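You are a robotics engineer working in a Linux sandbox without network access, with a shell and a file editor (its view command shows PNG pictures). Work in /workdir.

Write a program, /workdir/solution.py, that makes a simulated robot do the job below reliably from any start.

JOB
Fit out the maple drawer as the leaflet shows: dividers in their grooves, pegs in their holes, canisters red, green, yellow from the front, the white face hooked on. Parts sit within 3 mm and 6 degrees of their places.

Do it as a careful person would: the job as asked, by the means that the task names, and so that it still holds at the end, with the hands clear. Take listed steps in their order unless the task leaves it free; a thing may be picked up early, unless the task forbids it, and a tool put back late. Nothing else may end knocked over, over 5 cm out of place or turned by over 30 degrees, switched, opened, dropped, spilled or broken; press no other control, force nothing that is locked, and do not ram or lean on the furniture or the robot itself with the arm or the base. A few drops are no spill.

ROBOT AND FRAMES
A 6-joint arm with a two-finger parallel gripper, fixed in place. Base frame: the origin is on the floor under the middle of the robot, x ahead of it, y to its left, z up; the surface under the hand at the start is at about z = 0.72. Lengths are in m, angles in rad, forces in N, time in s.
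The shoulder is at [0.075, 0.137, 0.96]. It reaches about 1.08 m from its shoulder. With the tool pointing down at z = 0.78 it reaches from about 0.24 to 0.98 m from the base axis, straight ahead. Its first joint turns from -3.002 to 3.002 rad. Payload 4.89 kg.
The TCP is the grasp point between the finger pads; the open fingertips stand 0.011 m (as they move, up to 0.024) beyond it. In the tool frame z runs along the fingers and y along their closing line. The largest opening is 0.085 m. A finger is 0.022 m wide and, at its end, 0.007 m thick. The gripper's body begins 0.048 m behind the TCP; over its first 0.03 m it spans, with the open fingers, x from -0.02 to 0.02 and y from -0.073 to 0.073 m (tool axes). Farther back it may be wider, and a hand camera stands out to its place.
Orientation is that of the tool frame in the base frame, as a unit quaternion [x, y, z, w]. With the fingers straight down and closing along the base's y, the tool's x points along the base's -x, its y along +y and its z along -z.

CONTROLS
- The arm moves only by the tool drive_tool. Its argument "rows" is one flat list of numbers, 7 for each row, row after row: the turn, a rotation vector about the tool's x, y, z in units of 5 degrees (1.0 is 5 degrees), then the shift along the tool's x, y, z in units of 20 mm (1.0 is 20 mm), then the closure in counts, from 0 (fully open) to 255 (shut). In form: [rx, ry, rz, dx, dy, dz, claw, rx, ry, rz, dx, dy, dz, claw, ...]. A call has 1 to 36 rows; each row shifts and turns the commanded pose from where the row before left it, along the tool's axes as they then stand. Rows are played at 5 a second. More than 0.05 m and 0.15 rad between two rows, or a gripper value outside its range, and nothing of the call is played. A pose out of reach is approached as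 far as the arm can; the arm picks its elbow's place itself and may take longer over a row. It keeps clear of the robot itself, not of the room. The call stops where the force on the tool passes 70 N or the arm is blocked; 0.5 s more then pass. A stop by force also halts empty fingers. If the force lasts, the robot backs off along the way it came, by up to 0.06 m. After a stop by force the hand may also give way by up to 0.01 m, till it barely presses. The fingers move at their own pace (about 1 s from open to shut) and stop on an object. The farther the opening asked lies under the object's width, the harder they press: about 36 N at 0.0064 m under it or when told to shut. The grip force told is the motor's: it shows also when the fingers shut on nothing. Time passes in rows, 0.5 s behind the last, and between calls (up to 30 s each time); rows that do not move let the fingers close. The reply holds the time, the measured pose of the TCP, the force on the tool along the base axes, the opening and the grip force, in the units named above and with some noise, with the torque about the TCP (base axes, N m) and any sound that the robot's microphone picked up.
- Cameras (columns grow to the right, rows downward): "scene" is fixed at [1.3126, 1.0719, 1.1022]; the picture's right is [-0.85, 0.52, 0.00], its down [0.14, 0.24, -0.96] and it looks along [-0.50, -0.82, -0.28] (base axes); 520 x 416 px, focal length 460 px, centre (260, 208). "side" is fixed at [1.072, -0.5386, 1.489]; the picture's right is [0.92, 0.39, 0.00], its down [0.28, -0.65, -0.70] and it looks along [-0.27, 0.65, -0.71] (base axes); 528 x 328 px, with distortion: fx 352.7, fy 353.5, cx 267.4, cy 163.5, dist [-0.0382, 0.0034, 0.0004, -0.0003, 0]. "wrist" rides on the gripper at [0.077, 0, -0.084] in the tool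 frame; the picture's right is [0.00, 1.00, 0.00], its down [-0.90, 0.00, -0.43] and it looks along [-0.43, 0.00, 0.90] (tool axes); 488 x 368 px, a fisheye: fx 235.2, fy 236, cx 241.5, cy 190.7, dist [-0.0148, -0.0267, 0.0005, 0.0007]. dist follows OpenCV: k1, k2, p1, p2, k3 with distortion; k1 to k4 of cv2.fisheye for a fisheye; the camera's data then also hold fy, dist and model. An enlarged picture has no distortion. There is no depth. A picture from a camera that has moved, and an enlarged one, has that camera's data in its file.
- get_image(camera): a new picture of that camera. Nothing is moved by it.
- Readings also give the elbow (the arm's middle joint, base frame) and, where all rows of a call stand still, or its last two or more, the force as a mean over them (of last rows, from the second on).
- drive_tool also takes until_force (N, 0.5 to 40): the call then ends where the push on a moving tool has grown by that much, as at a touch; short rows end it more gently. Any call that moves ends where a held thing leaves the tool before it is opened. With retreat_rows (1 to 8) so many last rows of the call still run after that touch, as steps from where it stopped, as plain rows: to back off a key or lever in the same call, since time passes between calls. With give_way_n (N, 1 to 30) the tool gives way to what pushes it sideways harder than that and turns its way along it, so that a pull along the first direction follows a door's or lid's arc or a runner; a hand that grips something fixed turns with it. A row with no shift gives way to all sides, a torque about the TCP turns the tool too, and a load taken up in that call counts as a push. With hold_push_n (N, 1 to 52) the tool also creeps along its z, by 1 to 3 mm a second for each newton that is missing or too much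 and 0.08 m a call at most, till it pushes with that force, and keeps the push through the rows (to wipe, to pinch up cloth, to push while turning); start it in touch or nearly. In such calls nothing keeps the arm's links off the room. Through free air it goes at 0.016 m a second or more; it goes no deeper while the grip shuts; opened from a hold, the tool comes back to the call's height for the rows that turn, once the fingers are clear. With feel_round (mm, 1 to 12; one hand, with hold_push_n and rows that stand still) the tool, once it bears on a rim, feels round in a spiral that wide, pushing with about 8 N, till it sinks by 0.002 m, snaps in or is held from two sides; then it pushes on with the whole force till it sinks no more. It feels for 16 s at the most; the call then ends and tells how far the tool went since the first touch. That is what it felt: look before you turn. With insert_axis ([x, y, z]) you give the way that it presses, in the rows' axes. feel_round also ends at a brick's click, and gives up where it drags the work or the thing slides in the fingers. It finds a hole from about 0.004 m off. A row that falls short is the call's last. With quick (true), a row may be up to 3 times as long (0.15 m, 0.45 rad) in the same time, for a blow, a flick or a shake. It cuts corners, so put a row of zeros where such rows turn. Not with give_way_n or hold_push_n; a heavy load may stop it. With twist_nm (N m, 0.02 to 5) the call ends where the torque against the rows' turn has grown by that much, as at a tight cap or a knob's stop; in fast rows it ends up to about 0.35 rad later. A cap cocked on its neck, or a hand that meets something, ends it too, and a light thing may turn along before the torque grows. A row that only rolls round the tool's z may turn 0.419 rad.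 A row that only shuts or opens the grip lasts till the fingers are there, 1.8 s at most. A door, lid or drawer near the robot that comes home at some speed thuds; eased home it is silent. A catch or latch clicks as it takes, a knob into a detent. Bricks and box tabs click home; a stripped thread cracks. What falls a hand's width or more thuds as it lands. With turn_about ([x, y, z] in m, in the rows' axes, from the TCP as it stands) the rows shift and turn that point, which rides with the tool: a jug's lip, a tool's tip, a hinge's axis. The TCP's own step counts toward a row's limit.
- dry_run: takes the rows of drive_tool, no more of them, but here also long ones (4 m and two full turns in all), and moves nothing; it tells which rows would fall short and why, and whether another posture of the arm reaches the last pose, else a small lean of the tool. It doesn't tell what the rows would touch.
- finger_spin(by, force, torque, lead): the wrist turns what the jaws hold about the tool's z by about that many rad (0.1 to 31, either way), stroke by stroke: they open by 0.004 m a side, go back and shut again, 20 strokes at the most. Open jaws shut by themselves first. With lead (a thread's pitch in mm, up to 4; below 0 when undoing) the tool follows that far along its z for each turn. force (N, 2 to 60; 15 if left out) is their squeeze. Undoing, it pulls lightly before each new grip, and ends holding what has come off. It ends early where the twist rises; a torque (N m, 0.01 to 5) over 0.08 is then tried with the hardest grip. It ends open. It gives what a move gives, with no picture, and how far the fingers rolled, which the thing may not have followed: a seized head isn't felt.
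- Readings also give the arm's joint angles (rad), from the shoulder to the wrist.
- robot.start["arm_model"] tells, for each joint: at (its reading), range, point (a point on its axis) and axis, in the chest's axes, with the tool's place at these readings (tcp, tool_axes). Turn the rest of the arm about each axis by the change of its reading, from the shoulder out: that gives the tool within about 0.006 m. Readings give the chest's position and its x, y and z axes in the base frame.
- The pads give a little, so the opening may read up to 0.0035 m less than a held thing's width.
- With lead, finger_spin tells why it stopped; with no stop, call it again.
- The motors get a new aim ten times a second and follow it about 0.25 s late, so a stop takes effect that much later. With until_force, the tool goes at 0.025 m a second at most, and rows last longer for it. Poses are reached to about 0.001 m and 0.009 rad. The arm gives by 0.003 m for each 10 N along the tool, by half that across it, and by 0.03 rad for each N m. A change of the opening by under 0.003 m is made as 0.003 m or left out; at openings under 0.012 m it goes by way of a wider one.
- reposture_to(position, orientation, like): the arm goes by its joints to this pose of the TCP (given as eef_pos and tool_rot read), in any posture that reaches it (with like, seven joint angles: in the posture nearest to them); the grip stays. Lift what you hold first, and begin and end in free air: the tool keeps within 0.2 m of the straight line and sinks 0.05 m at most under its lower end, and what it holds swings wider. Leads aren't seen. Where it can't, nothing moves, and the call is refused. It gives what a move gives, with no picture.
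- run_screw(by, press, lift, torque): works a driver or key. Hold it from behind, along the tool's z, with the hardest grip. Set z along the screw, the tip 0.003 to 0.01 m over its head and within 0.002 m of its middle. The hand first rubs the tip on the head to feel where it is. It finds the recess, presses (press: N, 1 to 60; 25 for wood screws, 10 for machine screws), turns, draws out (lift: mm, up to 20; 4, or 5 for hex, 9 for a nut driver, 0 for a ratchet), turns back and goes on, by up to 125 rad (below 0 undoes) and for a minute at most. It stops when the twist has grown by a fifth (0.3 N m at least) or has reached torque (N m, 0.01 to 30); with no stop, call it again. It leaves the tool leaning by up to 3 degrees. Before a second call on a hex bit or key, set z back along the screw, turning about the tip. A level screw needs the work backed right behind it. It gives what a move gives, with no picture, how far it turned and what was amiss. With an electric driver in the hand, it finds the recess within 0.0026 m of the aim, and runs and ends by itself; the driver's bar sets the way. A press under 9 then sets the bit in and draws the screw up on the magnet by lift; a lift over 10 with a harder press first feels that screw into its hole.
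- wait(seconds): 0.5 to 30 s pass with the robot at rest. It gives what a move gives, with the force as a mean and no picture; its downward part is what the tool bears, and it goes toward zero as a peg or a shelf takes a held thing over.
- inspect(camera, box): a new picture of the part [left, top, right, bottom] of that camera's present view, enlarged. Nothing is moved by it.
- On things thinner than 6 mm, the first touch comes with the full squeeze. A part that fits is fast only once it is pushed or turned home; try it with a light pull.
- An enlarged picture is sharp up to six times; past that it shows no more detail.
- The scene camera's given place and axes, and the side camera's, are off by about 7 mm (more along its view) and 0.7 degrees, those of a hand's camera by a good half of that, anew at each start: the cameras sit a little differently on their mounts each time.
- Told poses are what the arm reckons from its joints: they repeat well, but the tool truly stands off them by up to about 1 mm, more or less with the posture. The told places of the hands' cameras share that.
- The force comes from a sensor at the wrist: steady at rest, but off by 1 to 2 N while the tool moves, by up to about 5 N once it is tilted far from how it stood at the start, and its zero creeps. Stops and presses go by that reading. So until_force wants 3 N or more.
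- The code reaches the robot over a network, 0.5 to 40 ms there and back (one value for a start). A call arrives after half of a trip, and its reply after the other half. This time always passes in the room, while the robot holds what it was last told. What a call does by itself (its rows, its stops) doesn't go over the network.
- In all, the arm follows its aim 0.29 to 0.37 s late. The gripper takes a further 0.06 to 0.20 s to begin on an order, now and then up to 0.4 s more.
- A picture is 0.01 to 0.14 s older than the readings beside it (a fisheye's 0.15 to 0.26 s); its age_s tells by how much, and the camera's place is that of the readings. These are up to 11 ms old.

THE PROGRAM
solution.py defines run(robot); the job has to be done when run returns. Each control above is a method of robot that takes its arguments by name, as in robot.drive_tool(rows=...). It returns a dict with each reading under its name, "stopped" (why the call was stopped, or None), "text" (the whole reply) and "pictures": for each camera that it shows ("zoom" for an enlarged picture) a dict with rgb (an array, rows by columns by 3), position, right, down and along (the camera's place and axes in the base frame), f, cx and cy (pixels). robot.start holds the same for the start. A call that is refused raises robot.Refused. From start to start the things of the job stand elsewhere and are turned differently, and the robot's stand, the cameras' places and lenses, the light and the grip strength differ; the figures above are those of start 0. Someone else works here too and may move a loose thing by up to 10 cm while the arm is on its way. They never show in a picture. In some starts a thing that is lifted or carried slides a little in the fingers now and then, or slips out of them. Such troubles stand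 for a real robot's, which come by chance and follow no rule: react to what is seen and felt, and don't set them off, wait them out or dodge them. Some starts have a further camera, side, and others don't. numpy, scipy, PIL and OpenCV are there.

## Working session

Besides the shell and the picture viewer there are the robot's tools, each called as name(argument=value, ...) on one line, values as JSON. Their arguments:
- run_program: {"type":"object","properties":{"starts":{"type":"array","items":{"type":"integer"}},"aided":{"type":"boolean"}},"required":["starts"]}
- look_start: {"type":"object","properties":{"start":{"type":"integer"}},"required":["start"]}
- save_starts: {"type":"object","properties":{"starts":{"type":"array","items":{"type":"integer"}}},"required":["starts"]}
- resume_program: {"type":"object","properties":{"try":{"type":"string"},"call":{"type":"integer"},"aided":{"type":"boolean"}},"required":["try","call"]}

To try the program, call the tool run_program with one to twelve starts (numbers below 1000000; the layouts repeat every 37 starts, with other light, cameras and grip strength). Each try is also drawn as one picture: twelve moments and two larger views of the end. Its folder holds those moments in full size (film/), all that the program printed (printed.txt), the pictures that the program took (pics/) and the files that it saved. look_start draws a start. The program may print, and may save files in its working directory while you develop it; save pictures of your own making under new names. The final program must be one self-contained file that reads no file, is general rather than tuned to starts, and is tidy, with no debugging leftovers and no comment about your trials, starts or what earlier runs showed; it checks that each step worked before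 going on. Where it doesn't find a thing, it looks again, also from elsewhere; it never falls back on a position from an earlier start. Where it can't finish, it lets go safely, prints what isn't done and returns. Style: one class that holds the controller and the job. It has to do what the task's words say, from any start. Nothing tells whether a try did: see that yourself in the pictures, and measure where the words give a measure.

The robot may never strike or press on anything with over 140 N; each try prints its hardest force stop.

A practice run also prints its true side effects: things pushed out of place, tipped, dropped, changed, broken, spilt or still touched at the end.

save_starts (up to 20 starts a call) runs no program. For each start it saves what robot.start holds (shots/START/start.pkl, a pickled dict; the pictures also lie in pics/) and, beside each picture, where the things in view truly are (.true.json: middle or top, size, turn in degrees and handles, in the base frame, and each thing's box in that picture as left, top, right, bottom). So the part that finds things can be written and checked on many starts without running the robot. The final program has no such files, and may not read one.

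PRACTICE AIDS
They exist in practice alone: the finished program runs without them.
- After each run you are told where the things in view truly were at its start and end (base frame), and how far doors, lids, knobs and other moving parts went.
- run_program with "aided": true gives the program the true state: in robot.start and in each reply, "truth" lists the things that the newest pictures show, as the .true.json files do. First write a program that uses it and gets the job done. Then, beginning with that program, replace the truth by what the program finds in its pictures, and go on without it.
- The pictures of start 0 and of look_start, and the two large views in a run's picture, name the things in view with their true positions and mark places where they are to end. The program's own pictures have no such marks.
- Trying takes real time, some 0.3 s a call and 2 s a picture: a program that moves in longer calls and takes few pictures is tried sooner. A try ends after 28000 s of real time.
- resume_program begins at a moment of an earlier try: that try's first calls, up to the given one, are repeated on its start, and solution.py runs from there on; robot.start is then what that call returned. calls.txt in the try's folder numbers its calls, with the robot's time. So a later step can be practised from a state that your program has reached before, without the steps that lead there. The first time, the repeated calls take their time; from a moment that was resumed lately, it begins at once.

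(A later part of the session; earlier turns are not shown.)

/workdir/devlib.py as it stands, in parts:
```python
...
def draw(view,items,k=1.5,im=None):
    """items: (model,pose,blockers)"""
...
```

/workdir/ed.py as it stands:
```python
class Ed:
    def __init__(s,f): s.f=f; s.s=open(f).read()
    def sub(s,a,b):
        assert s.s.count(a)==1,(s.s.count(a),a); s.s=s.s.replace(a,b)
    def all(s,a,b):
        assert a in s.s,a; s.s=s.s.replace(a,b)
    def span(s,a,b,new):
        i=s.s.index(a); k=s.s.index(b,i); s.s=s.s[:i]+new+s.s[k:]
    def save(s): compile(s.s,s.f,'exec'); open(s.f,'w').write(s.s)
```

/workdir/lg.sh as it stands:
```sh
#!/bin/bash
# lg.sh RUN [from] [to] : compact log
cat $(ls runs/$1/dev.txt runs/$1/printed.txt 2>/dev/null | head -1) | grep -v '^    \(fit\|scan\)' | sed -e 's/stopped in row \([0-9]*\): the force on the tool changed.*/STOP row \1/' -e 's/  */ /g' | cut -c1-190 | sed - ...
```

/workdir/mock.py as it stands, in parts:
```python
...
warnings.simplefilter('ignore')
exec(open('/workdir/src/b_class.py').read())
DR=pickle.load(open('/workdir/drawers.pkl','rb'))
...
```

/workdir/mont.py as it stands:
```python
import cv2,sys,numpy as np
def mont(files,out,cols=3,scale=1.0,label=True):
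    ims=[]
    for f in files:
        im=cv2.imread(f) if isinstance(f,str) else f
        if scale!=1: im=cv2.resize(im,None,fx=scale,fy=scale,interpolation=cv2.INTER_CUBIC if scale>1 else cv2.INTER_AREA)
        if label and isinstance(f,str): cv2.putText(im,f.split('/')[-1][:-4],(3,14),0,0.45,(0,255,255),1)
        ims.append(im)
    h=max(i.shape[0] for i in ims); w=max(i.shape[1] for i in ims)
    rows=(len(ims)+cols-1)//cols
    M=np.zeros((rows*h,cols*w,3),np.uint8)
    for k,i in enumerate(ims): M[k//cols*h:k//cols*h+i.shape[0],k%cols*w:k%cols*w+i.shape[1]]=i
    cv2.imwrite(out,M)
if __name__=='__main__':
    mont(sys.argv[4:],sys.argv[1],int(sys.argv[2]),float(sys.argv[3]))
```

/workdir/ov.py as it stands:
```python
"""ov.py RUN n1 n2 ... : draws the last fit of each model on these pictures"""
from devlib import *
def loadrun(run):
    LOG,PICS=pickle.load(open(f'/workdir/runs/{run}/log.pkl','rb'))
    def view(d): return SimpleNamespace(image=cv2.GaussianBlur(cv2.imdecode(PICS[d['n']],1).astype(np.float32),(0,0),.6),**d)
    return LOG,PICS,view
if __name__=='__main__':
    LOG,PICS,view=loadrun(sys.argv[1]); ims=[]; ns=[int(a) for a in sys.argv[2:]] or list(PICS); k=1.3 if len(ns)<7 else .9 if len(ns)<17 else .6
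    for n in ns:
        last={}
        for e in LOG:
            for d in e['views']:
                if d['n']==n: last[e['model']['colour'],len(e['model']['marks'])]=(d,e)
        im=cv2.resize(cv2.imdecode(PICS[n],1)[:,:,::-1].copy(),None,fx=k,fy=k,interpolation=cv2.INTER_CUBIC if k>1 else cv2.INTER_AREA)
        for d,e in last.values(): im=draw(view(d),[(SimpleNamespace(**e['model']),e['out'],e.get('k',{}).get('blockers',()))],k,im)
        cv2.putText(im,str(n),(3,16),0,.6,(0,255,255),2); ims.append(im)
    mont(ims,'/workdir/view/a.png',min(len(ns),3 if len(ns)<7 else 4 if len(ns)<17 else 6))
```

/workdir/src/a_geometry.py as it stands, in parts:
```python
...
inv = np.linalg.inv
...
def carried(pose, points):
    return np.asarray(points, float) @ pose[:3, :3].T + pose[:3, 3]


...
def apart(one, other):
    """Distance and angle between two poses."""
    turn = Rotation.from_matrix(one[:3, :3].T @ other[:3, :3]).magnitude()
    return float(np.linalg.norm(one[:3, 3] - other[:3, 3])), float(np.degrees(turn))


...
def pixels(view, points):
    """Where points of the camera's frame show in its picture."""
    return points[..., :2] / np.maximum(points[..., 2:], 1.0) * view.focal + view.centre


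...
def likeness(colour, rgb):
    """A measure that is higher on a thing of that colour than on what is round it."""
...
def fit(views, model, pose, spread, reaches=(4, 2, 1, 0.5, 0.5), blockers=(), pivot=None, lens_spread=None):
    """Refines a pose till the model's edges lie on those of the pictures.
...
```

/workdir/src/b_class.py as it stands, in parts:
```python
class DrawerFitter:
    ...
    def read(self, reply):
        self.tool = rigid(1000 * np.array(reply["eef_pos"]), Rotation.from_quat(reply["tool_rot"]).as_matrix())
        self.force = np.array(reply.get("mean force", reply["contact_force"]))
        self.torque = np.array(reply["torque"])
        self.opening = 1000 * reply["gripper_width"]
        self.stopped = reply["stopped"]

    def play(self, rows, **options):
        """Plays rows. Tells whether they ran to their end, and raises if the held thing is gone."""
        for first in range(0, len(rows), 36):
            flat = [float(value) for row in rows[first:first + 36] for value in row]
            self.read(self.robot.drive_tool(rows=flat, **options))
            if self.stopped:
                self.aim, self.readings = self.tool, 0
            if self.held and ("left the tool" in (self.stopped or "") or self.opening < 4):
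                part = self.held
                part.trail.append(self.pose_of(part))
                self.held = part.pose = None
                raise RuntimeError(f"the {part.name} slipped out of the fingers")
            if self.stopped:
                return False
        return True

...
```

```bash
cd /workdir && export OMP_NUM_THREADS=1 OPENBLAS_NUM_THREADS=1 && cat > /tmp/a.py <<'E'
import sys; sys.path.insert(0,'/workdir')
from devlib import *
from ov import loadrun
import glob,os
ims=[]
for run in sorted(os.path.basename(r) for a in ('020','021','023','024') for r in glob.glob(f'/workdir/runs/{a}*')):
    if not os.path.exists(f'/workdir/runs/{run}/log.pkl'): continue
    LOG,PICS,view=loadrun(run); seen=set()
    for e in LOG:
        if e['model']['colour']!='yellow' or e['kind']!='fit' or e['quality']<.5: continue
        m=SimpleNamespace(**e['model']); vs=[view(d) for d in e['views']]
        r=fit(vs,m,e['pose'],e['spread'],**e['k'])
        if r.quality<e['quality']-.15 and vs[0].n not in seen:
            seen.add(vs[0].n); print(run,vs[0].n,'%.2f %.2f %.1f'%(e['quality'],r.quality,apart(r.pose,e['out'])[0]))
            v=vs[0]; c=pixels(v,carried(inv(v.camera)@e['out'],(0,0,34))); s=70*v.focal/carried(inv(v.camera)@e['out'],(0,0,34))[2]
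            crop=lambda im:cv2.resize(cv2.getRectSubPix(im,(int(2*s),int(2*s)),tuple(map(float,c))),(250,250))
            ims+=[crop(draw(v,[(m,e['out'],e['k'].get('blockers',()))],1)),crop(cv2.applyColorMap(np.clip((likeness('yellow',v.image)+.2)*255/.8,0,255).astype(np.uint8),cv2.COLORMAP_TURBO))]
mont(ims[:24],'/workdir/view/a.png',6)
E
python3 /tmp/a.py
```

```text
020_start9 13 0.80 0.14 4.3
021_start9 13 0.58 0.08 4.1
023_start2 13 0.93 0.59 4.3
024_start39 13 0.93 0.03 0.1
024_start39 294 0.80 0.58 4.7
024_start40 13 0.91 0.03 0.2
024_start69 13 0.99 0.04 0.3
024_start73 13 0.52 0.29 5.5
```

View /workdir/view/a.png

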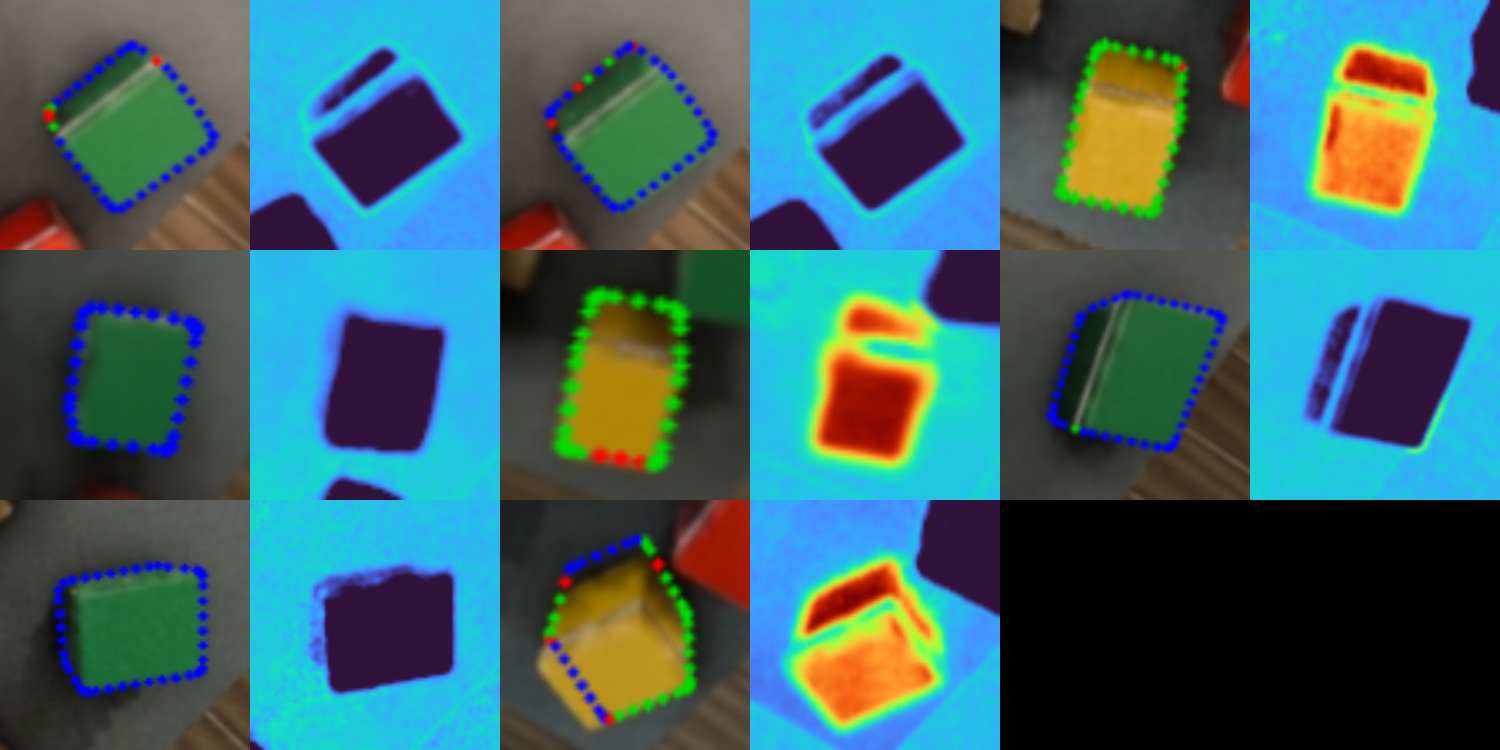

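```bash
cd /workdir && export OMP_NUM_THREADS=1 OPENBLAS_NUM_THREADS=1 && cat > /tmp/e.py <<'E'
import sys; sys.path.insert(0,'/workdir')
from ed import Ed
e=Ed('/workdir/src/b_class.py')
e.sub('''            self.read(self.robot.drive_tool(rows=flat, **options))
''','''            try:
                self.read(self.robot.drive_tool(rows=flat, **options))
            except self.robot.Refused as refusal:
                self.stopped = f"refused: {refusal}"
''')
e.save()
E
python3 /tmp/e.py; timeout 300 python3 mock.py 0 2 9 34 36 | cut -c1-200; python3 build.py dev
```

```text
0 True worst 0 put ['leaflet [   0. -280.]', 'hold c67 s47 o85', 'set [-145.  395.   34.] up1.0'] 7s
2 True worst 0 put ['hold c22 s35 o85', 'set [-69. 382.  34.] up1.0'] 4s
9 True worst 0 put ['hold c12 s35 o85', 'set [-209.  296.   34.] up1.0', 'leaflet [   0. -280.]', 'hold c28 s43 o85', 'set [-109.  356.   34.] up1.0'] 7s
34 True worst 0 put ['leaflet [-100. -240.]', 'hold c63 s43 o85', 'set [-71. 352.  34.] up1.0'] 7s
36 True worst 0 put ['leaflet [   0. -360.]', 'hold c38 s43 o85', 'set [-175.  369.   34.] up1.0'] 9s
```

run_program(starts=[43,44,45,46,47,48,49,50,51,52,53,54])

```text
start 43: the program ran to its end; ended at 468 s after 315 calls; force stops 0; side effects: none; picture: runs/025_start43/film.png
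truly, at the start (base frame, m): long notched divider middle [0.863, -0.187, 0.748], turned 82.0 degrees; long plain divider middle [0.868, -0.147, 0.748], turned 82.0 degrees; long plain divider middle [0.857, -0.226, 0.748], turned 82.0 degrees; short notched divider middle [0.847, -0.306, 0.748], turned 82.0 degrees; short notched divider middle [0.852, -0.266, 0.748], turned 82.0 degrees; walnut cup peg middle [0.705, -0.246, 0.759], turned 92.0 degrees; walnut cup peg middle [0.657, -0.248, 0.759], turned 92.0 degrees; walnut cup peg middle [0.703, -0.191, 0.759], turned 92.0 degrees; walnut cup peg middle [0.655, -0.193, 0.759], turned 92.0 degrees; walnut cup peg middle [0.701, -0.136, 0.759], turned 92.0 degrees; walnut cup peg middle [0.653, -0.138, 0.759], turned 92.0 degrees; red canister middle [0.821, 0.475, 0.754], turned 113.0 degrees; green canister middle [0.642, 0.423, 0.754], turned -41.0 degrees; yellow canister middle [0.963, 0.402, 0.754], turned 68.0 degrees; white drawer face middle [0.78, 0.309, 0.771], turned 179.0 degrees
truly, at the end (base frame, m): long notched divider middle [0.814, -0.013, 0.75], turned 90.0 degrees; long plain divider middle [0.815, 0.053, 0.75], turned 90.0 degrees; long plain divider middle [0.815, 0.116, 0.75], turned 90.0 degrees; short notched divider middle [0.848, -0.013, 0.75], turned 180.0 degrees; short notched divider middle [0.78, -0.013, 0.75], turned 180.0 degrees; walnut cup peg middle [0.752, 0.203, 0.763], turned 119.0 degrees; walnut cup peg middle [0.814, 0.149, 0.763], turned 120.0 degrees; walnut cup peg middle [0.752, 0.149, 0.763], turned 120.0 degrees; walnut cup peg middle [0.877, 0.203, 0.763], turned 120.0 degrees; walnut cup peg middle [0.815, 0.203, 0.763], turned 120.0 degrees; walnut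 cup peg middle [0.877, 0.149, 0.763], turned 120.0 degrees; red canister middle [0.88, 0.085, 0.762], turned 90.0 degrees; green canister middle [0.815, 0.085, 0.762], turned -90.0 degrees; yellow canister middle [0.75, 0.085, 0.762], turned 90.0 degrees; white drawer face middle [0.941, 0.079, 0.767], turned 90.0 degrees; maple drawer box middle [0.814, 0.08, 0.759], turned 90.0 degrees
The drawer is fitted out.

END t468 real 794 done xxxxxxxxxxxxxxx

start 44: the program ran to its end; ended at 609 s after 394 calls; force stops 0; side effects: none; picture: runs/025_start44/film.png
truly, at the start (base frame, m): long notched divider middle [0.764, -0.145, 0.748], turned 69.0 degrees; long plain divider middle [0.778, -0.108, 0.748], turned 69.0 degrees; long plain divider middle [0.749, -0.183, 0.748], turned 69.0 degrees; short notched divider middle [0.721, -0.257, 0.748], turned 69.0 degrees; short notched divider middle [0.735, -0.22, 0.748], turned 69.0 degrees; walnut cup peg middle [0.572, -0.222, 0.759], turned 86.0 degrees; walnut cup peg middle [0.524, -0.218, 0.759], turned 86.0 degrees; walnut cup peg middle [0.576, -0.167, 0.759], turned 86.0 degrees; walnut cup peg middle [0.528, -0.164, 0.759], turned 86.0 degrees; walnut cup peg middle [0.58, -0.112, 0.759], turned 86.0 degrees; walnut cup peg middle [0.533, -0.109, 0.759], turned 86.0 degrees; red canister middle [0.713, 0.539, 0.754], turned 71.0 degrees; green canister middle [0.474, 0.507, 0.754], turned -66.0 degrees; yellow canister middle [0.825, 0.514, 0.754], turned 76.0 degrees; white drawer face middle [0.722, 0.377, 0.771], turned -167.0 degrees; leaflet middle [0.374, 0.034, 0.853], turned 88.0 degrees
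truly, at the end (base frame, m): long notched divider middle [0.716, 0.037, 0.75], turned 90.0 degrees; long plain divider middle [0.715, 0.103, 0.75], turned 90.0 degrees; long plain divider middle [0.716, 0.166, 0.75], turned 90.0 degrees; short notched divider middle [0.75, 0.037, 0.75], turned 180.0 degrees; short notched divider middle [0.682, 0.037, 0.75], turned 180.0 degrees; walnut cup peg middle [0.653, 0.253, 0.763], turned 120.0 degrees; walnut cup peg middle [0.715, 0.199, 0.763], turned 120.0 degrees; walnut cup peg middle [0.654, 0.199, 0.763], turned 120.0 degrees; walnut cup peg middle [0.777, 0.253, 0.763], turned 120.0 degrees; walnut cup peg middle [0.716, 0.253, 0.763], turned 120.0 degrees; walnut cup peg middle [0.777, 0.199, 0.763], turned 120.0 degrees; red canister middle [0.781, 0.135, 0.762], turned 90.0 degrees; green canister middle [0.715, 0.135, 0.762], turned -90.0 degrees; yellow canister middle [0.65, 0.136, 0.762], turned 90.0 degrees; white drawer face middle [0.841, 0.13, 0.767], turned 90.0 degrees; maple drawer box middle [0.715, 0.13, 0.759], turned 90.0 degrees
first plain divider: the first plain divider did not go in
second plain divider: the second plain divider slipped out of the fingers
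red canister: the red canister slipped out of the fingers
The drawer is fitted out.

END t609 real 1011 done xxxxxxxxxxxxxxx

start 45: the program ran to its end; ended at 503 s after 330 calls; force stops 0; side effects: none; picture: runs/025_start45/film.png
truly, at the start (base frame, m): long notched divider middle [0.82, -0.059, 0.748], turned 96.0 degrees; long plain divider middle [0.815, -0.019, 0.748], turned 96.0 degrees; long plain divider middle [0.824, -0.099, 0.748], turned 96.0 degrees; short notched divider middle [0.833, -0.178, 0.748], turned 96.0 degrees; short notched divider middle [0.828, -0.139, 0.748], turned 96.0 degrees; walnut cup peg middle [0.643, -0.194, 0.759], turned 74.0 degrees; walnut cup peg middle [0.596, -0.181, 0.759], turned 74.0 degrees; walnut cup peg middle [0.658, -0.141, 0.759], turned 74.0 degrees; walnut cup peg middle [0.612, -0.128, 0.759], turned 74.0 degrees; walnut cup peg middle [0.673, -0.088, 0.759], turned 74.0 degrees; walnut cup peg middle [0.627, -0.075, 0.759], turned 74.0 degrees; red canister middle [0.764, 0.604, 0.754], turned 78.0 degrees; green canister middle [0.541, 0.554, 0.754], turned 90.0 degrees; yellow canister middle [0.92, 0.581, 0.754], turned -154.0 degrees; white drawer face middle [0.732, 0.476, 0.771], turned 179.0 degrees; peg block middle [0.635, -0.135, 0.728], turned 74.0 degrees
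truly, at the end (base frame, m): long notched divider middle [0.765, 0.138, 0.75], turned 90.0 degrees; long plain divider middle [0.765, 0.204, 0.75], turned 90.0 degrees; long plain divider middle [0.766, 0.267, 0.75], turned 90.0 degrees; short notched divider middle [0.799, 0.137, 0.75], turned -180.0 degrees; short notched divider middle [0.731, 0.138, 0.75], turned 180.0 degrees; walnut cup peg middle [0.703, 0.353, 0.763], turned 91.0 degrees; walnut cup peg middle [0.765, 0.299, 0.763], turned 90.0 degrees; walnut cup peg middle [0.704, 0.299, 0.763], turned 90.0 degrees; walnut cup peg middle [0.828, 0.353, 0.763], turned 90.0 degrees; walnut cup peg middle [0.765, 0.353, 0.763], turned 90.0 degrees; walnut cup peg middle [0.827, 0.299, 0.763], turned 90.0 degrees; red canister middle [0.831, 0.235, 0.762], turned 90.0 degrees; green canister middle [0.766, 0.235, 0.762], turned 91.0 degrees; yellow canister middle [0.701, 0.236, 0.762], turned 90.0 degrees; white drawer face middle [0.891, 0.229, 0.768], turned 90.0 degrees
The drawer is fitted out.

END t503 real 860 done xxxxxxxxxxxxxxx

start 46: the program ran to its end; ended at 541 s after 355 calls; force stops 0; side effects: none; picture: runs/025_start46/film.png
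truly, at the start (base frame, m): long notched divider middle [0.906, -0.011, 0.748], turned 86.0 degrees; long plain divider middle [0.909, 0.029, 0.748], turned 86.0 degrees; long plain divider middle [0.903, -0.051, 0.748], turned 86.0 degrees; short notched divider middle [0.898, -0.13, 0.748], turned 86.0 degrees; short notched divider middle [0.901, -0.09, 0.748], turned 86.0 degrees; walnut cup peg middle [0.715, -0.196, 0.759], turned 68.0 degrees; walnut cup peg middle [0.67, -0.178, 0.759], turned 68.0 degrees; walnut cup peg middle [0.735, -0.145, 0.759], turned 68.0 degrees; walnut cup peg middle [0.691, -0.127, 0.759], turned 68.0 degrees; walnut cup peg middle [0.756, -0.094, 0.759], turned 68.0 degrees; walnut cup peg middle [0.712, -0.076, 0.759], turned 68.0 degrees; red canister middle [0.812, 0.639, 0.754], turned 72.0 degrees; green canister middle [0.708, 0.622, 0.754], turned 78.0 degrees; yellow canister middle [0.917, 0.625, 0.754], turned -57.0 degrees; white drawer face middle [0.832, 0.476, 0.771], turned -168.0 degrees; leaflet middle [0.495, 0.182, 0.853], turned 82.0 degrees
truly, at the end (base frame, m): long notched divider middle [0.816, 0.138, 0.75], turned 90.0 degrees; long plain divider middle [0.816, 0.204, 0.75], turned 90.0 degrees; long plain divider middle [0.816, 0.267, 0.75], turned 90.0 degrees; short notched divider middle [0.85, 0.138, 0.75], turned 180.0 degrees; short notched divider middle [0.782, 0.138, 0.75], turned 180.0 degrees; walnut cup peg middle [0.753, 0.354, 0.763], turned 90.0 degrees; walnut cup peg middle [0.816, 0.3, 0.763], turned 90.0 degrees; walnut cup peg middle [0.754, 0.299, 0.763], turned 91.0 degrees; walnut cup peg middle [0.878, 0.354, 0.763], turned 90.0 degrees; walnut cup peg middle [0.816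, 0.353, 0.763], turned 90.0 degrees; walnut cup peg middle [0.878, 0.299, 0.763], turned 90.0 degrees; red canister middle [0.881, 0.235, 0.762], turned 90.0 degrees; green canister middle [0.815, 0.235, 0.762], turned 90.0 degrees; yellow canister middle [0.75, 0.235, 0.762], turned -90.0 degrees; white drawer face middle [0.941, 0.23, 0.768], turned 90.0 degrees
The drawer is fitted out.

END t541 real 892 done xxxxxxxxxxxxxxx

start 47: the program ran to its end; ended at 459 s after 312 calls; force stops 0; side effects: none; picture: runs/025_start47/film.png
truly, at the start (base frame, m): long notched divider middle [0.939, -0.17, 0.748], turned 83.0 degrees; long plain divider middle [0.944, -0.131, 0.748], turned 83.0 degrees; long plain divider middle [0.934, -0.21, 0.748], turned 83.0 degrees; short notched divider middle [0.923, -0.289, 0.748], turned 83.0 degrees; short notched divider middle [0.928, -0.25, 0.748], turned 83.0 degrees; walnut cup peg middle [0.766, -0.263, 0.759], turned 79.0 degrees; walnut cup peg middle [0.719, -0.254, 0.759], turned 79.0 degrees; walnut cup peg middle [0.777, -0.21, 0.759], turned 79.0 degrees; walnut cup peg middle [0.73, -0.2, 0.759], turned 79.0 degrees; walnut cup peg middle [0.787, -0.156, 0.759], turned 79.0 degrees; walnut cup peg middle [0.74, -0.146, 0.759], turned 79.0 degrees; red canister middle [0.856, 0.496, 0.754], turned 96.0 degrees; green canister middle [0.688, 0.45, 0.754], turned 83.0 degrees; yellow canister middle [0.975, 0.441, 0.754], turned 175.0 degrees; white drawer face middle [0.841, 0.331, 0.771], turned -173.0 degrees; leaflet middle [0.564, -0.02, 0.853], turned 95.0 degrees
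truly, at the end (base frame, m): long notched divider middle [0.865, -0.012, 0.75], turned 90.0 degrees; long plain divider middle [0.866, 0.054, 0.75], turned 90.0 degrees; long plain divider middle [0.866, 0.117, 0.75], turned 90.0 degrees; short notched divider middle [0.899, -0.013, 0.75], turned 180.0 degrees; short notched divider middle [0.831, -0.012, 0.75], turned -180.0 degrees; walnut cup peg middle [0.804, 0.203, 0.763], turned 120.0 degrees; walnut cup peg middle [0.866, 0.149, 0.763], turned 119.0 degrees; walnut cup peg middle [0.804, 0.149, 0.763], turned 119.0 degrees; walnut cup peg middle [0.927, 0.203, 0.763], turned 119.0 degrees; walnut cup peg middle [0.866, 0.203, 0.763], turned 89.0 degrees; walnut cup peg middle [0.928, 0.149, 0.763], turned 89.0 degrees; red canister middle [0.931, 0.086, 0.762], turned 90.0 degrees; green canister middle [0.866, 0.086, 0.762], turned 90.0 degrees; yellow canister middle [0.802, 0.086, 0.762], turned 90.0 degrees; white drawer face middle [0.991, 0.079, 0.768], turned 90.0 degrees; maple drawer box middle [0.865, 0.08, 0.759], turned 90.0 degrees
The drawer is fitted out.

END t459 real 793 done xxxxxxxxxxxxxxx

start 48: the program ran to its end; ended at 531 s after 342 calls; force stops 0; side effects: none; picture: runs/025_start48/film.png
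truly, at the start (base frame, m): long notched divider middle [0.943, -0.215, 0.748], turned 66.0 degrees; long plain divider middle [0.959, -0.178, 0.748], turned 66.0 degrees; long plain divider middle [0.927, -0.251, 0.748], turned 66.0 degrees; short notched divider middle [0.894, -0.324, 0.748], turned 66.0 degrees; short notched divider middle [0.91, -0.288, 0.748], turned 66.0 degrees; walnut cup peg middle [0.729, -0.256, 0.759], turned 102.0 degrees; walnut cup peg middle [0.682, -0.266, 0.759], turned 102.0 degrees; walnut cup peg middle [0.717, -0.202, 0.759], turned 102.0 degrees; walnut cup peg middle [0.67, -0.213, 0.759], turned 102.0 degrees; walnut cup peg middle [0.705, -0.149, 0.759], turned 102.0 degrees; walnut cup peg middle [0.659, -0.159, 0.759], turned 102.0 degrees; red canister middle [0.875, 0.476, 0.754], turned -119.0 degrees; green canister middle [0.686, 0.479, 0.754], turned 82.0 degrees; yellow canister middle [0.987, 0.49, 0.754], turned 76.0 degrees; white drawer face middle [0.823, 0.366, 0.771], turned -178.0 degrees; leaflet middle [0.519, 0.12, 0.853], turned 91.0 degrees
truly, at the end (base frame, m): long notched divider middle [0.866, -0.012, 0.75], turned 90.0 degrees; long plain divider middle [0.866, 0.053, 0.75], turned 90.0 degrees; long plain divider middle [0.866, 0.117, 0.75], turned 90.0 degrees; short notched divider middle [0.899, -0.012, 0.75], turned 180.0 degrees; short notched divider middle [0.832, -0.012, 0.75], turned -180.0 degrees; walnut cup peg middle [0.804, 0.203, 0.763], turned 122.0 degrees; walnut cup peg middle [0.866, 0.149, 0.763], turned 150.0 degrees; walnut cup peg middle [0.804, 0.149, 0.763], turned 120.0 degrees; walnut cup peg middle [0.927, 0.203, 0.763], turned 120.0 degrees; walnut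 cup peg middle [0.866, 0.202, 0.763], turned 120.0 degrees; walnut cup peg middle [0.927, 0.148, 0.763], turned 120.0 degrees; red canister middle [0.932, 0.086, 0.762], turned -90.0 degrees; green canister middle [0.866, 0.085, 0.762], turned 90.0 degrees; yellow canister middle [0.801, 0.085, 0.762], turned 90.0 degrees; white drawer face middle [0.991, 0.079, 0.768], turned 90.0 degrees
The drawer is fitted out.

END t531 real 915 done xxxxxxxxxxxxxxx

start 49: the program ran to its end; ended at 450 s after 298 calls; force stops 0; side effects: none; picture: runs/025_start49/film.png
truly, at the start (base frame, m): long notched divider middle [0.805, -0.179, 0.748], turned 84.0 degrees; long plain divider middle [0.81, -0.139, 0.748], turned 84.0 degrees; long plain divider middle [0.801, -0.219, 0.748], turned 84.0 degrees; short notched divider middle [0.792, -0.298, 0.748], turned 84.0 degrees; short notched divider middle [0.796, -0.259, 0.748], turned 84.0 degrees; walnut cup peg middle [0.655, -0.316, 0.759], turned 99.0 degrees; walnut cup peg middle [0.608, -0.323, 0.759], turned 99.0 degrees; walnut cup peg middle [0.647, -0.261, 0.759], turned 99.0 degrees; walnut cup peg middle [0.599, -0.269, 0.759], turned 99.0 degrees; walnut cup peg middle [0.638, -0.207, 0.759], turned 99.0 degrees; walnut cup peg middle [0.591, -0.215, 0.759], turned 99.0 degrees; red canister middle [0.754, 0.471, 0.754], turned -86.0 degrees; green canister middle [0.583, 0.471, 0.754], turned 69.0 degrees; yellow canister middle [0.853, 0.491, 0.754], turned 146.0 degrees; white drawer face middle [0.765, 0.361, 0.771], turned 174.0 degrees; leaflet middle [0.428, 0.079, 0.853], turned 87.0 degrees
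truly, at the end (base frame, m): long notched divider middle [0.765, -0.013, 0.75], turned 90.0 degrees; long plain divider middle [0.765, 0.053, 0.75], turned 90.0 degrees; long plain divider middle [0.765, 0.116, 0.75], turned 90.0 degrees; short notched divider middle [0.8, -0.012, 0.75], turned 180.0 degrees; short notched divider middle [0.732, -0.012, 0.75], turned 180.0 degrees; walnut cup peg middle [0.703, 0.203, 0.763], turned 151.0 degrees; walnut cup peg middle [0.765, 0.149, 0.763], turned 151.0 degrees; walnut cup peg middle [0.703, 0.149, 0.763], turned 121.0 degrees; walnut cup peg middle [0.827, 0.203, 0.763], turned 121.0 degrees; walnut cup peg middle [0.765, 0.203, 0.763], turned 121.0 degrees; walnut cup peg middle [0.827, 0.149, 0.763], turned 121.0 degrees; red canister middle [0.832, 0.085, 0.762], turned -90.0 degrees; green canister middle [0.766, 0.085, 0.762], turned 90.0 degrees; yellow canister middle [0.699, 0.085, 0.762], turned 90.0 degrees; white drawer face middle [0.891, 0.08, 0.768], turned 90.0 degrees; maple drawer box middle [0.765, 0.08, 0.759], turned 90.0 degrees
The drawer is fitted out.

END t450 real 762 done xxxxxxxxxxxxxxx

start 50: the program ran to its end; ended at 521 s after 343 calls; force stops 0; side effects: none; picture: runs/025_start50/film.png
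truly, at the start (base frame, m): long notched divider middle [0.89, -0.02, 0.748], turned 94.0 degrees; long plain divider middle [0.887, 0.02, 0.748], turned 94.0 degrees; long plain divider middle [0.892, -0.06, 0.748], turned 94.0 degrees; short notched divider middle [0.898, -0.139, 0.748], turned 94.0 degrees; short notched divider middle [0.895, -0.1, 0.748], turned 94.0 degrees; walnut cup peg middle [0.737, -0.152, 0.759], turned 97.0 degrees; walnut cup peg middle [0.689, -0.158, 0.759], turned 97.0 degrees; walnut cup peg middle [0.73, -0.097, 0.759], turned 97.0 degrees; walnut cup peg middle [0.682, -0.103, 0.759], turned 97.0 degrees; walnut cup peg middle [0.723, -0.043, 0.759], turned 97.0 degrees; walnut cup peg middle [0.676, -0.048, 0.759], turned 97.0 degrees; red canister middle [0.818, 0.591, 0.754], turned 46.0 degrees; green canister middle [0.667, 0.603, 0.754], turned 64.0 degrees; yellow canister middle [0.912, 0.581, 0.754], turned 82.0 degrees; white drawer face middle [0.783, 0.492, 0.771], turned 179.0 degrees; white tube bulb middle [0.695, -0.41, 0.775], turned 90.0 degrees
truly, at the end (base frame, m): long notched divider middle [0.815, 0.138, 0.75], turned 90.0 degrees; long plain divider middle [0.815, 0.204, 0.75], turned 90.0 degrees; long plain divider middle [0.816, 0.266, 0.75], turned 90.0 degrees; short notched divider middle [0.849, 0.138, 0.75], turned -180.0 degrees; short notched divider middle [0.782, 0.139, 0.75], turned 180.0 degrees; walnut cup peg middle [0.754, 0.353, 0.763], turned 120.0 degrees; walnut cup peg middle [0.816, 0.299, 0.763], turned 120.0 degrees; walnut cup peg middle [0.754, 0.299, 0.763], turned 120.0 degrees; walnut cup peg middle [0.878, 0.353, 0.763], turned 120.0 degrees; walnut cup peg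 middle [0.815, 0.353, 0.763], turned 120.0 degrees; walnut cup peg middle [0.877, 0.299, 0.763], turned 120.0 degrees; red canister middle [0.881, 0.235, 0.762], turned 90.0 degrees; green canister middle [0.815, 0.236, 0.762], turned 90.0 degrees; yellow canister middle [0.75, 0.235, 0.762], turned 90.0 degrees; white drawer face middle [0.941, 0.229, 0.768], turned 90.0 degrees
The drawer is fitted out.

END t521 real 914 done xxxxxxxxxxxxxxx

start 51: the program ran to its end; ended at 562 s after 387 calls; force stops 0; side effects: none; picture: runs/025_start51/film.png
truly, at the start (base frame, m): long notched divider middle [0.867, -0.164, 0.748], turned 99.0 degrees; long plain divider middle [0.86, -0.125, 0.748], turned 99.0 degrees; long plain divider middle [0.873, -0.204, 0.748], turned 99.0 degrees; short notched divider middle [0.886, -0.283, 0.748], turned 99.0 degrees; short notched divider middle [0.879, -0.243, 0.748], turned 99.0 degrees; walnut cup peg middle [0.642, -0.272, 0.759], turned 72.0 degrees; walnut cup peg middle [0.597, -0.257, 0.759], turned 72.0 degrees; walnut cup peg middle [0.66, -0.22, 0.759], turned 72.0 degrees; walnut cup peg middle [0.614, -0.205, 0.759], turned 72.0 degrees; walnut cup peg middle [0.677, -0.168, 0.759], turned 72.0 degrees; walnut cup peg middle [0.631, -0.153, 0.759], turned 72.0 degrees; red canister middle [0.809, 0.543, 0.754], turned 68.0 degrees; green canister middle [0.683, 0.529, 0.754], turned 104.0 degrees; yellow canister middle [0.944, 0.527, 0.754], turned 61.0 degrees; white drawer face middle [0.822, 0.414, 0.771], turned -173.0 degrees; leaflet middle [0.502, 0.111, 0.853], turned 89.0 degrees
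truly, at the end (base frame, m): long notched divider middle [0.817, 0.038, 0.75], turned 90.0 degrees; long plain divider middle [0.816, 0.103, 0.75], turned 90.0 degrees; long plain divider middle [0.816, 0.166, 0.75], turned 90.0 degrees; short notched divider middle [0.851, 0.038, 0.75], turned 180.0 degrees; short notched divider middle [0.783, 0.038, 0.75], turned 180.0 degrees; walnut cup peg middle [0.754, 0.253, 0.763], turned 120.0 degrees; walnut cup peg middle [0.815, 0.199, 0.763], turned 120.0 degrees; walnut cup peg middle [0.754, 0.199, 0.763], turned 90.0 degrees; walnut cup peg middle [0.878, 0.253, 0.763], turned 90.0 degrees; walnut cup peg middle [0.816, 0.253, 0.763], turned 90.0 degrees; walnut cup peg middle [0.878, 0.199, 0.763], turned 90.0 degrees; red canister middle [0.883, 0.136, 0.762], turned 90.0 degrees; green canister middle [0.816, 0.136, 0.762], turned 90.0 degrees; yellow canister middle [0.752, 0.136, 0.762], turned 90.0 degrees; white drawer face middle [0.942, 0.129, 0.768], turned 90.0 degrees; maple drawer box middle [0.816, 0.13, 0.759], turned 90.0 degrees
back short divider: the drawer was not where it had been
back short divider: the drawer was not where it had been
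back short divider: the drawer was not where it had been
peg 6: the drawer was not where it had been
peg 6: the drawer was not where it had been
The drawer is fitted out.

END t562 real 1043 done xxxxxxxxxxxxxxx

start 52: the program ran to its end; ended at 588 s after 365 calls; force stops 0; side effects: none; picture: runs/025_start52/film.png
truly, at the start (base frame, m): long notched divider middle [0.838, -0.137, 0.748], turned 111.0 degrees; long plain divider middle [0.823, -0.099, 0.748], turned 111.0 degrees; long plain divider middle [0.852, -0.174, 0.748], turned 111.0 degrees; short notched divider middle [0.88, -0.249, 0.748], turned 111.0 degrees; short notched divider middle [0.866, -0.211, 0.748], turned 111.0 degrees; walnut cup peg middle [0.666, -0.206, 0.759], turned 82.0 degrees; walnut cup peg middle [0.619, -0.199, 0.759], turned 82.0 degrees; walnut cup peg middle [0.674, -0.152, 0.759], turned 82.0 degrees; walnut cup peg middle [0.627, -0.145, 0.759], turned 82.0 degrees; walnut cup peg middle [0.682, -0.097, 0.759], turned 82.0 degrees; walnut cup peg middle [0.634, -0.09, 0.759], turned 82.0 degrees; red canister middle [0.761, 0.597, 0.754], turned 84.0 degrees; green canister middle [0.596, 0.568, 0.754], turned 87.0 degrees; yellow canister middle [0.928, 0.586, 0.754], turned 92.0 degrees; white drawer face middle [0.734, 0.44, 0.771], turned 176.0 degrees; white tube bulb middle [0.645, -0.46, 0.775], turned 90.0 degrees
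truly, at the end (base frame, m): long notched divider middle [0.763, 0.088, 0.75], turned 90.0 degrees; long plain divider middle [0.765, 0.154, 0.75], turned 90.0 degrees; long plain divider middle [0.765, 0.216, 0.75], turned 90.0 degrees; short notched divider middle [0.797, 0.087, 0.75], turned 180.0 degrees; short notched divider middle [0.729, 0.088, 0.75], turned 180.0 degrees; walnut cup peg middle [0.703, 0.303, 0.763], turned 120.0 degrees; walnut cup peg middle [0.765, 0.249, 0.763], turned 120.0 degrees; walnut cup peg middle [0.703, 0.249, 0.763], turned 120.0 degrees; walnut cup peg middle [0.827, 0.302, 0.763], turned 120.0 degrees; walnut cup peg middle [0.765, 0.303, 0.763], turned 90.0 degrees; walnut cup peg middle [0.826, 0.249, 0.763], turned 90.0 degrees; red canister middle [0.83, 0.185, 0.762], turned 89.0 degrees; green canister middle [0.765, 0.185, 0.762], turned 90.0 degrees; yellow canister middle [0.698, 0.186, 0.762], turned 90.0 degrees; white drawer face middle [0.89, 0.178, 0.768], turned 90.0 degrees
The drawer is fitted out.

END t588 real 1030 done xxxxxxxxxxxxxxx

start 53: the program ran to its end; ended at 522 s after 338 calls; force stops 0; side effects: none; picture: runs/025_start53/film.png
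truly, at the start (base frame, m): long notched divider middle [0.875, -0.071, 0.748], turned 107.0 degrees; long plain divider middle [0.863, -0.033, 0.748], turned 107.0 degrees; long plain divider middle [0.886, -0.109, 0.748], turned 107.0 degrees; short notched divider middle [0.91, -0.186, 0.748], turned 107.0 degrees; short notched divider middle [0.898, -0.148, 0.748], turned 107.0 degrees; walnut cup peg middle [0.676, -0.229, 0.759], turned 68.0 degrees; walnut cup peg middle [0.632, -0.211, 0.759], turned 68.0 degrees; walnut cup peg middle [0.697, -0.178, 0.759], turned 68.0 degrees; walnut cup peg middle [0.652, -0.16, 0.759], turned 68.0 degrees; walnut cup peg middle [0.717, -0.127, 0.759], turned 68.0 degrees; walnut cup peg middle [0.673, -0.109, 0.759], turned 68.0 degrees; red canister middle [0.812, 0.569, 0.754], turned 76.0 degrees; green canister middle [0.628, 0.585, 0.754], turned 106.0 degrees; yellow canister middle [0.941, 0.588, 0.754], turned 85.0 degrees; white drawer face middle [0.769, 0.483, 0.771], turned -180.0 degrees; peg block middle [0.675, -0.169, 0.728], turned 68.0 degrees
truly, at the end (base frame, m): long notched divider middle [0.815, 0.088, 0.75], turned 90.0 degrees; long plain divider middle [0.815, 0.153, 0.75], turned 90.0 degrees; long plain divider middle [0.816, 0.216, 0.75], turned 90.0 degrees; short notched divider middle [0.848, 0.088, 0.75], turned -180.0 degrees; short notched divider middle [0.781, 0.088, 0.75], turned 180.0 degrees; walnut cup peg middle [0.753, 0.303, 0.763], turned 90.0 degrees; walnut cup peg middle [0.815, 0.249, 0.763], turned 90.0 degrees; walnut cup peg middle [0.754, 0.249, 0.763], turned 89.0 degrees; walnut cup peg middle [0.877, 0.303, 0.763], turned 90.0 degrees; walnut cup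 peg middle [0.815, 0.303, 0.763], turned 90.0 degrees; walnut cup peg middle [0.877, 0.249, 0.763], turned 90.0 degrees; red canister middle [0.881, 0.185, 0.762], turned 90.0 degrees; green canister middle [0.815, 0.186, 0.762], turned 90.0 degrees; yellow canister middle [0.75, 0.185, 0.762], turned 90.0 degrees; white drawer face middle [0.94, 0.179, 0.768], turned 90.0 degrees
The drawer is fitted out.

END t522 real 887 done xxxxxxxxxxxxxxx

start 54: the program ran to its end; ended at 433 s after 301 calls; force stops 0; side effects: none; picture: runs/025_start54/film.png
truly, at the start (base frame, m): long notched divider middle [0.779, -0.039, 0.748], turned 98.0 degrees; long plain divider middle [0.774, 0.001, 0.748], turned 98.0 degrees; long plain divider middle [0.785, -0.078, 0.748], turned 98.0 degrees; short notched divider middle [0.796, -0.158, 0.748], turned 98.0 degrees; short notched divider middle [0.791, -0.118, 0.748], turned 98.0 degrees; walnut cup peg middle [0.584, -0.165, 0.759], turned 79.0 degrees; walnut cup peg middle [0.536, -0.156, 0.759], turned 79.0 degrees; walnut cup peg middle [0.594, -0.111, 0.759], turned 79.0 degrees; walnut cup peg middle [0.547, -0.102, 0.759], turned 79.0 degrees; walnut cup peg middle [0.604, -0.057, 0.759], turned 79.0 degrees; walnut cup peg middle [0.557, -0.048, 0.759], turned 79.0 degrees; red canister middle [0.729, 0.597, 0.754], turned 54.0 degrees; green canister middle [0.492, 0.615, 0.754], turned -47.0 degrees; yellow canister middle [0.847, 0.542, 0.754], turned 105.0 degrees; white drawer face middle [0.674, 0.447, 0.771], turned -178.0 degrees; leaflet middle [0.376, 0.248, 0.853], turned 88.0 degrees
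truly, at the end (base frame, m): long notched divider middle [0.716, 0.138, 0.75], turned 90.0 degrees; long plain divider middle [0.716, 0.203, 0.75], turned 90.0 degrees; long plain divider middle [0.716, 0.266, 0.75], turned 90.0 degrees; short notched divider middle [0.75, 0.138, 0.75], turned -180.0 degrees; short notched divider middle [0.682, 0.138, 0.75], turned -180.0 degrees; walnut cup peg middle [0.653, 0.353, 0.763], turned 120.0 degrees; walnut cup peg middle [0.715, 0.299, 0.763], turned 120.0 degrees; walnut cup peg middle [0.653, 0.299, 0.763], turned 90.0 degrees; walnut cup peg middle [0.777, 0.353, 0.763], turned 90.0 degrees; walnut cup peg middle [0.715, 0.353, 0.763], turned 90.0 degrees; walnut cup peg middle [0.777, 0.299, 0.763], turned 90.0 degrees; red canister middle [0.781, 0.235, 0.762], turned 90.0 degrees; green canister middle [0.716, 0.235, 0.762], turned -90.0 degrees; yellow canister middle [0.65, 0.234, 0.762], turned 90.0 degrees; white drawer face middle [0.841, 0.229, 0.768], turned 90.0 degrees; maple drawer box middle [0.715, 0.23, 0.759], turned 90.0 degrees
The drawer is fitted out.

END t433 real 765 done xxxxxxxxxxxxxxx
```

```bash
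cd /workdir && ls runs/025_start44; ./lg.sh 025_start44 | awk '/fit_part first plain/,/fit_part second plain/' | cut -c1-170 | head -120
```

```text
calls.txt
dev.txt
film
film.png
log.pkl
pics
printed.txt
solution.py
states.pkl
> fit_part first plain divider t60
> take first plain divider t60
 #39 t62.6 7r [ 779.7 -108.7 813.1] F [0.16, -0.11, -0.07] T [0.03, -0.03, 0.03] w20.0 
> check_place first plain divider t63
 = 0.650024631986968 q0.81 (-0.01 0.03 -0.00|0.00 0.00 -0.00)
 #41 t63.9 2r [ 779.3 -108.3 797.6] F [-0.3, 0.0, -0.3] T [0.01, -0.05, 0.04] w20.0 
 #42 t66.0 7r until_force=5 [ 779. -108.1 766.9] F [-0.7, 0.0, 0.0] T [0.0, -0.11, 0.02] w20.0 
 #43 t67.3 1r [ 779. -108.2 766.8] F [-0.25, -0.08, 0.02] T [0.02, -0.05, 0.02] w8.1 
 #44 t68.8 4r [ 779.4 -108.2 801.6] F [-0.18, 0.04, -0.56] T [-0.02, -0.03, 0.0] w8.1 
 took cost 0 open 20 slant 0 grip (0.00 0.00 41.00|0.00 0.00 0.00) rest False
> put_in first plain divider t69
> level first plain divider t69
 #45 t71.2 7r [715.1 -26.1 863.9] F [-0.35, -0.33, 1.06] T [0.01, -0.01, 0.01] w8.1 
 #47 t72.2 1r [715.3 -26. 863.4] F [-3.4, -0.5, 13.9] T [-0.02, 0.22, 0.02] w8.1 
 #48 t75.7 14r hold_push_n=13 [716.1 -26.4 863.1] F [-1.41, 0.2, 12.76] T [0.04, 0.2, 0.02] w8.1 
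 #49 t76.9 3r [715.3 -25.5 877.8] F [-0.01, 0.13, -0.54] T [-0.04, 0.03, 0.01] w8.1 
 grasp (0.05 0.58 40.93|0.00 0.00 0.00) drawer (716.21 129.73 720.00|-0.26 -0.02 0.01) False held (715.17 -26.16 836.87|-0.23 0.11 -0.11)
> level first plain divider t77
 #50 t78.2 3r [715.3 -25.7 864.2] F [-0.02, 0.03, -0.12] T [0.04, -0.05, 0.03] w8.1 
 #52 t79.2 1r [715.4 -25.5 863.5] F [-2.7, 0.4, 13.3] T [0.03, 0.14, 0.04] w8.1 
 #53 t82.7 14r hold_push_n=13 [715.7 -25.7 863.5] F [-2.66, 0.57, 12.69] T [0.01, 0.14, 0.03] w8.1 
 #54 t83.9 3r [715.8 -25.6 877.9] F [-0.06, 0.09, -0.61] T [0.02, 0.01, -0.01] w8.1 
 grasp (0.05 0.58 40.93|0.00 0.00 0.00) drawer (716.28 129.62 720.00|-0.29 -0.02 0.01) False held (715.67 -26.26 836.97|-0.23 0.11 -0.11)
> level first plain divider t84
 #55 t85.2 3r [715.6 -25.7 863.7] F [0.12, -0.03, -0.38] T [0.01, -0.03, 0.01] w8.1 
 #57 t86.2 1r [715.8 -25.8 863.5] F [-3.0, 0.6, 12.8] T [0.02, 0.11, 0.02] w8.1 
 #58 t89.7 14r hold_push_n=13 [716.1 -25.9 863.4] F [-2.29, 0.46, 12.67] T [0.06, 0.07, 0.01] w8.1 
 #59 t91.0 3r [715.6 -25.3 877.6] F [-0.08, 0.19, -0.62] T [-0.03, 0.04, 0.0] w8.1 
 grasp (0.05 0.58 40.93|0.00 0.00 0.00) drawer (716.35 129.78 720.00|-0.26 -0.02 0.01) False held (715.47 -25.96 836.67|-0.23 0.11 -0.11)
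> level first plain divider t91
 #60 t92.2 3r [714.7 -25.9 864.1] F [0.27, -0.02, -0.53] T [0.01, 0.02, 0.02] w8.1 
 #62 t93.2 1r [715. -26.5 863.5] F [-2.5, -0.2, 11.9] T [0.07, 0.2, 0.03] w8.1 
 #63 t96.7 14r hold_push_n=13 [715.1 -26.7 863.4] F [-2.53, 0.31, 12.78] T [0.11, 0.19, 0.04] w8.1 
 #64 t98.0 3r [715.1 -26.3 877.6] F [-0.05, 0.17, -0.73] T [-0.01, 0.03, 0.0] w8.1 
 grasp (0.05 0.58 40.93|0.00 0.00 0.00) drawer (716.27 129.71 720.00|-0.27 -0.02 0.01) False held (715.30 -26.72 836.67|-0.23 -0.34 0.23)
> level first plain divider t98
 #65 t99.2 3r [715.5 -26.4 864.1] F [0.07, -0.16, -0.43] T [0.05, -0.01, 0.02] w8.1 
 #67 t100.2 1r [715.6 -26. 863.4] F [-4.9, -0.5, 12.4] T [0.04, -0.05, 0.02] w8.1 
 #68 t103.7 14r hold_push_n=13 [715.8 -26. 863.4] F [-1.45, -0.56, 12.47] T [-0.01, 0.1, 0.03] w8.1 
 #69 t105.0 3r [715.6 -25.9 877.2] F [-0.21, -0.18, -0.61] T [0.01, 0.03, 0.0] w8.1 
 grasp (0.05 0.58 40.93|0.00 0.00 0.00) drawer (716.29 129.79 720.00|-0.24 -0.02 0.01) False held (715.71 -26.64 836.28|-0.23 -0.23 -0.23)
first plain divider: the first plain divider did not go in
> set_down first plain divider t105
 #70 t109.1 16r [543.4 59.1 784.8] F [-0.01, -0.03, 8.51] T [-0.05, -0.01, 0.04] w8.1 
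 #71 t110.1 9r until_force=4 [543.6 59.1 784.9] F [1.1, -0.1, 1.4] T [0.0, -0.04, 0.01] w8.1 STOP row 2
> let_go first plain divider t110
 #72 t111.4 1r [543.3 59.2 784.7] F [0.16, 0.06, 0.24] T [-0.01, 0.01, 0.02] w23.9 
 #73 t112.8 4r [543.2 59.2 830.8] F [-0.15, -0.26, -0.13] T [0.06, 0.01, -0.01] w23.9 
 left (543.34 58.51 720.00|79.77 0.00 0.00)
> take first plain divider t113
 #74 t114.2 3r [542.7 58.5 806.4] F [0.49, 0.02, -0.21] T [-0.01, 0.02, 0.03] w20.0 
> check_place first plain divider t114
 = 1.5879688133145333 q0.98 (0.00 -0.01 -0.00|-0.00 0.00 0.00)
 #76 t115.5 2r [542.4 60.1 791.9] F [0.1, 0.2, 0.1] T [-0.03, 0.01, 0.03] w20.0 
 #77 t117.6 7r until_force=5 [541.7 59.6 761. ] F [0.1, 0.1, 0.0] T [-0.02, 0.01, 0.02] w20.0 
 #78 t119.1 1r [542.6 60.4 760.8] F [-0.11, -0.09, 0.0] T [0.01, -0.03, 0.02] w8.1 
 #79 t120.5 4r [541.9 60.2 795.8] F [-0.42, -0.23, -0.45] T [0.0, -0.02, -0.01] w8.1 
 took cost 3 open 20 slant 0 grip (0.00 0.00 41.00|0.00 0.00 0.00) rest False
> put_in first plain divider t120
> level first plain divider t120
 #80 t124.5 16r [714.8 -26. 863.2] F [0.01, -0.06, -0.48] T [-0.05, -0.08, 0.01] w8.1 
 #82 t125.5 1r [715. -25.9 857.2] F [-0.2, 0.1, -0.8] T [-0.03, -0.04, 0.03] w8.1 
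 #83 t128.9 14r hold_push_n=13 [714.9 -26.3 855.8] F [-2.98, 0.55, 12.05] T [0.04, -0.06, 0.02] w8.1 
> grip_deeper first plain divider t129
 #84 t130.4 1r [715.1 -26.3 855.8] F [-0.27, 0.09, 0.19] T [-0.04, -0.05, 0.03] w14.0 
 #85 t131.7 3r [715.1 -26.1 836.5] F [-0.1, -0.6, -0.2] T [0.08, -0.02, 0.02] w14.0 
 #86 t133.0 1r [715. -26.1 836.5] F [-0.26, -0.24, -0.06] T [0.03, -0.03, 0.02] w8.1 
 #87 t134.3 3r [715.4 -26.2 857. ] F [-0.56, -0.23, -0.51] T [0.04, -0.03, -0.01] w8.1 
 grasp (-0.60 0.58 45.00|0.00 0.00 0.00) drawer (716.26 129.59 720.00|-0.18 -0.02 0.01) False held (716.00 -26.70 812.00|-0.46 0.00 0.11)
> level first plain divider t134
 #88 t135.6 3r [715.1 -26. 867.9] F [-0.23, -0.06, -0.73] T [0.0, -0.07, 0.01] w8.1 
 #90 t136.5 1r [715.1 -26. 860.7] F [-0.2, 0.1, -0.5] T [-0.04, -0.04, 0.01] w8.1 
 #91 t140.0 14r hold_push_n=13 [715.2 -26.2 836.5] F [-2.02, 0.36, 8.55] T [0.05, 0.33, 0.01] w8.1 
 #92 t141.3 3r [714.9 -26. 850.8] F [-0.27, 0.12, -0.6] T [-0.02, -0.04, -0.01] w8.1 
 grasp (-0.60 0.58 39.01|0.00 -0.11 0.00) drawer (716.59 129.55 720.00|-0.25 -0.02 0.01) True held (715.43 -26.50 811.78|0.00 0.11 0.11)
 #93 t143.6 8r [681.1 104. 850. ] F [0.08, 0.01, -0.56] T [-0.01, -0.03, 0.02] w8.1 
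> sight first plain divider t144
 grasp (-0.58 0.45 39.01|0.01 -0.11 0.00) drawer (715.95 129.21 720.00|-0.27 -0.02 0.01) None held (681.37 103.47 811.26|-0.06 0.12 0.06)
 #96 t145.3 4r [715.7 102.9 842.8] F [-0.1, -0.02, -0.61] T [-0.01, -0.02, 0.02] w8.1 
 #97 t146.9 5r [715.6 103.3 833.4] F [-0.22, 0.55, -0.08] T [0.07, -0.02, 0.12] w8.1 
 #98 t151.0 17r until_force=14 [715.5 103.3 766.4] F [-1.66, 0.78, 6.4] T [-0.05, 0.33, 0.1] w8.1 
> let_go first plain divider t151
 #99 t152.5 1r [715.5 103.3 766.4] F [-0.17, 0.25, -0.01] T [-0.04, -0.04, 0.03] w16.9 
 #100 t154.2 5r [715.4 103.2 842.1] F [-0.42, 0.11, -0.17] T [-0.04, -0.06, 0.01] w16.9 
> is_seated first plain divider t154
> shows_in_place first plain divider t154
 = True q0.78 (0.23 0.38 -0.27|-0.25 0.01 -0.00)
STATE 101
> fit_part second plain divider t154
```

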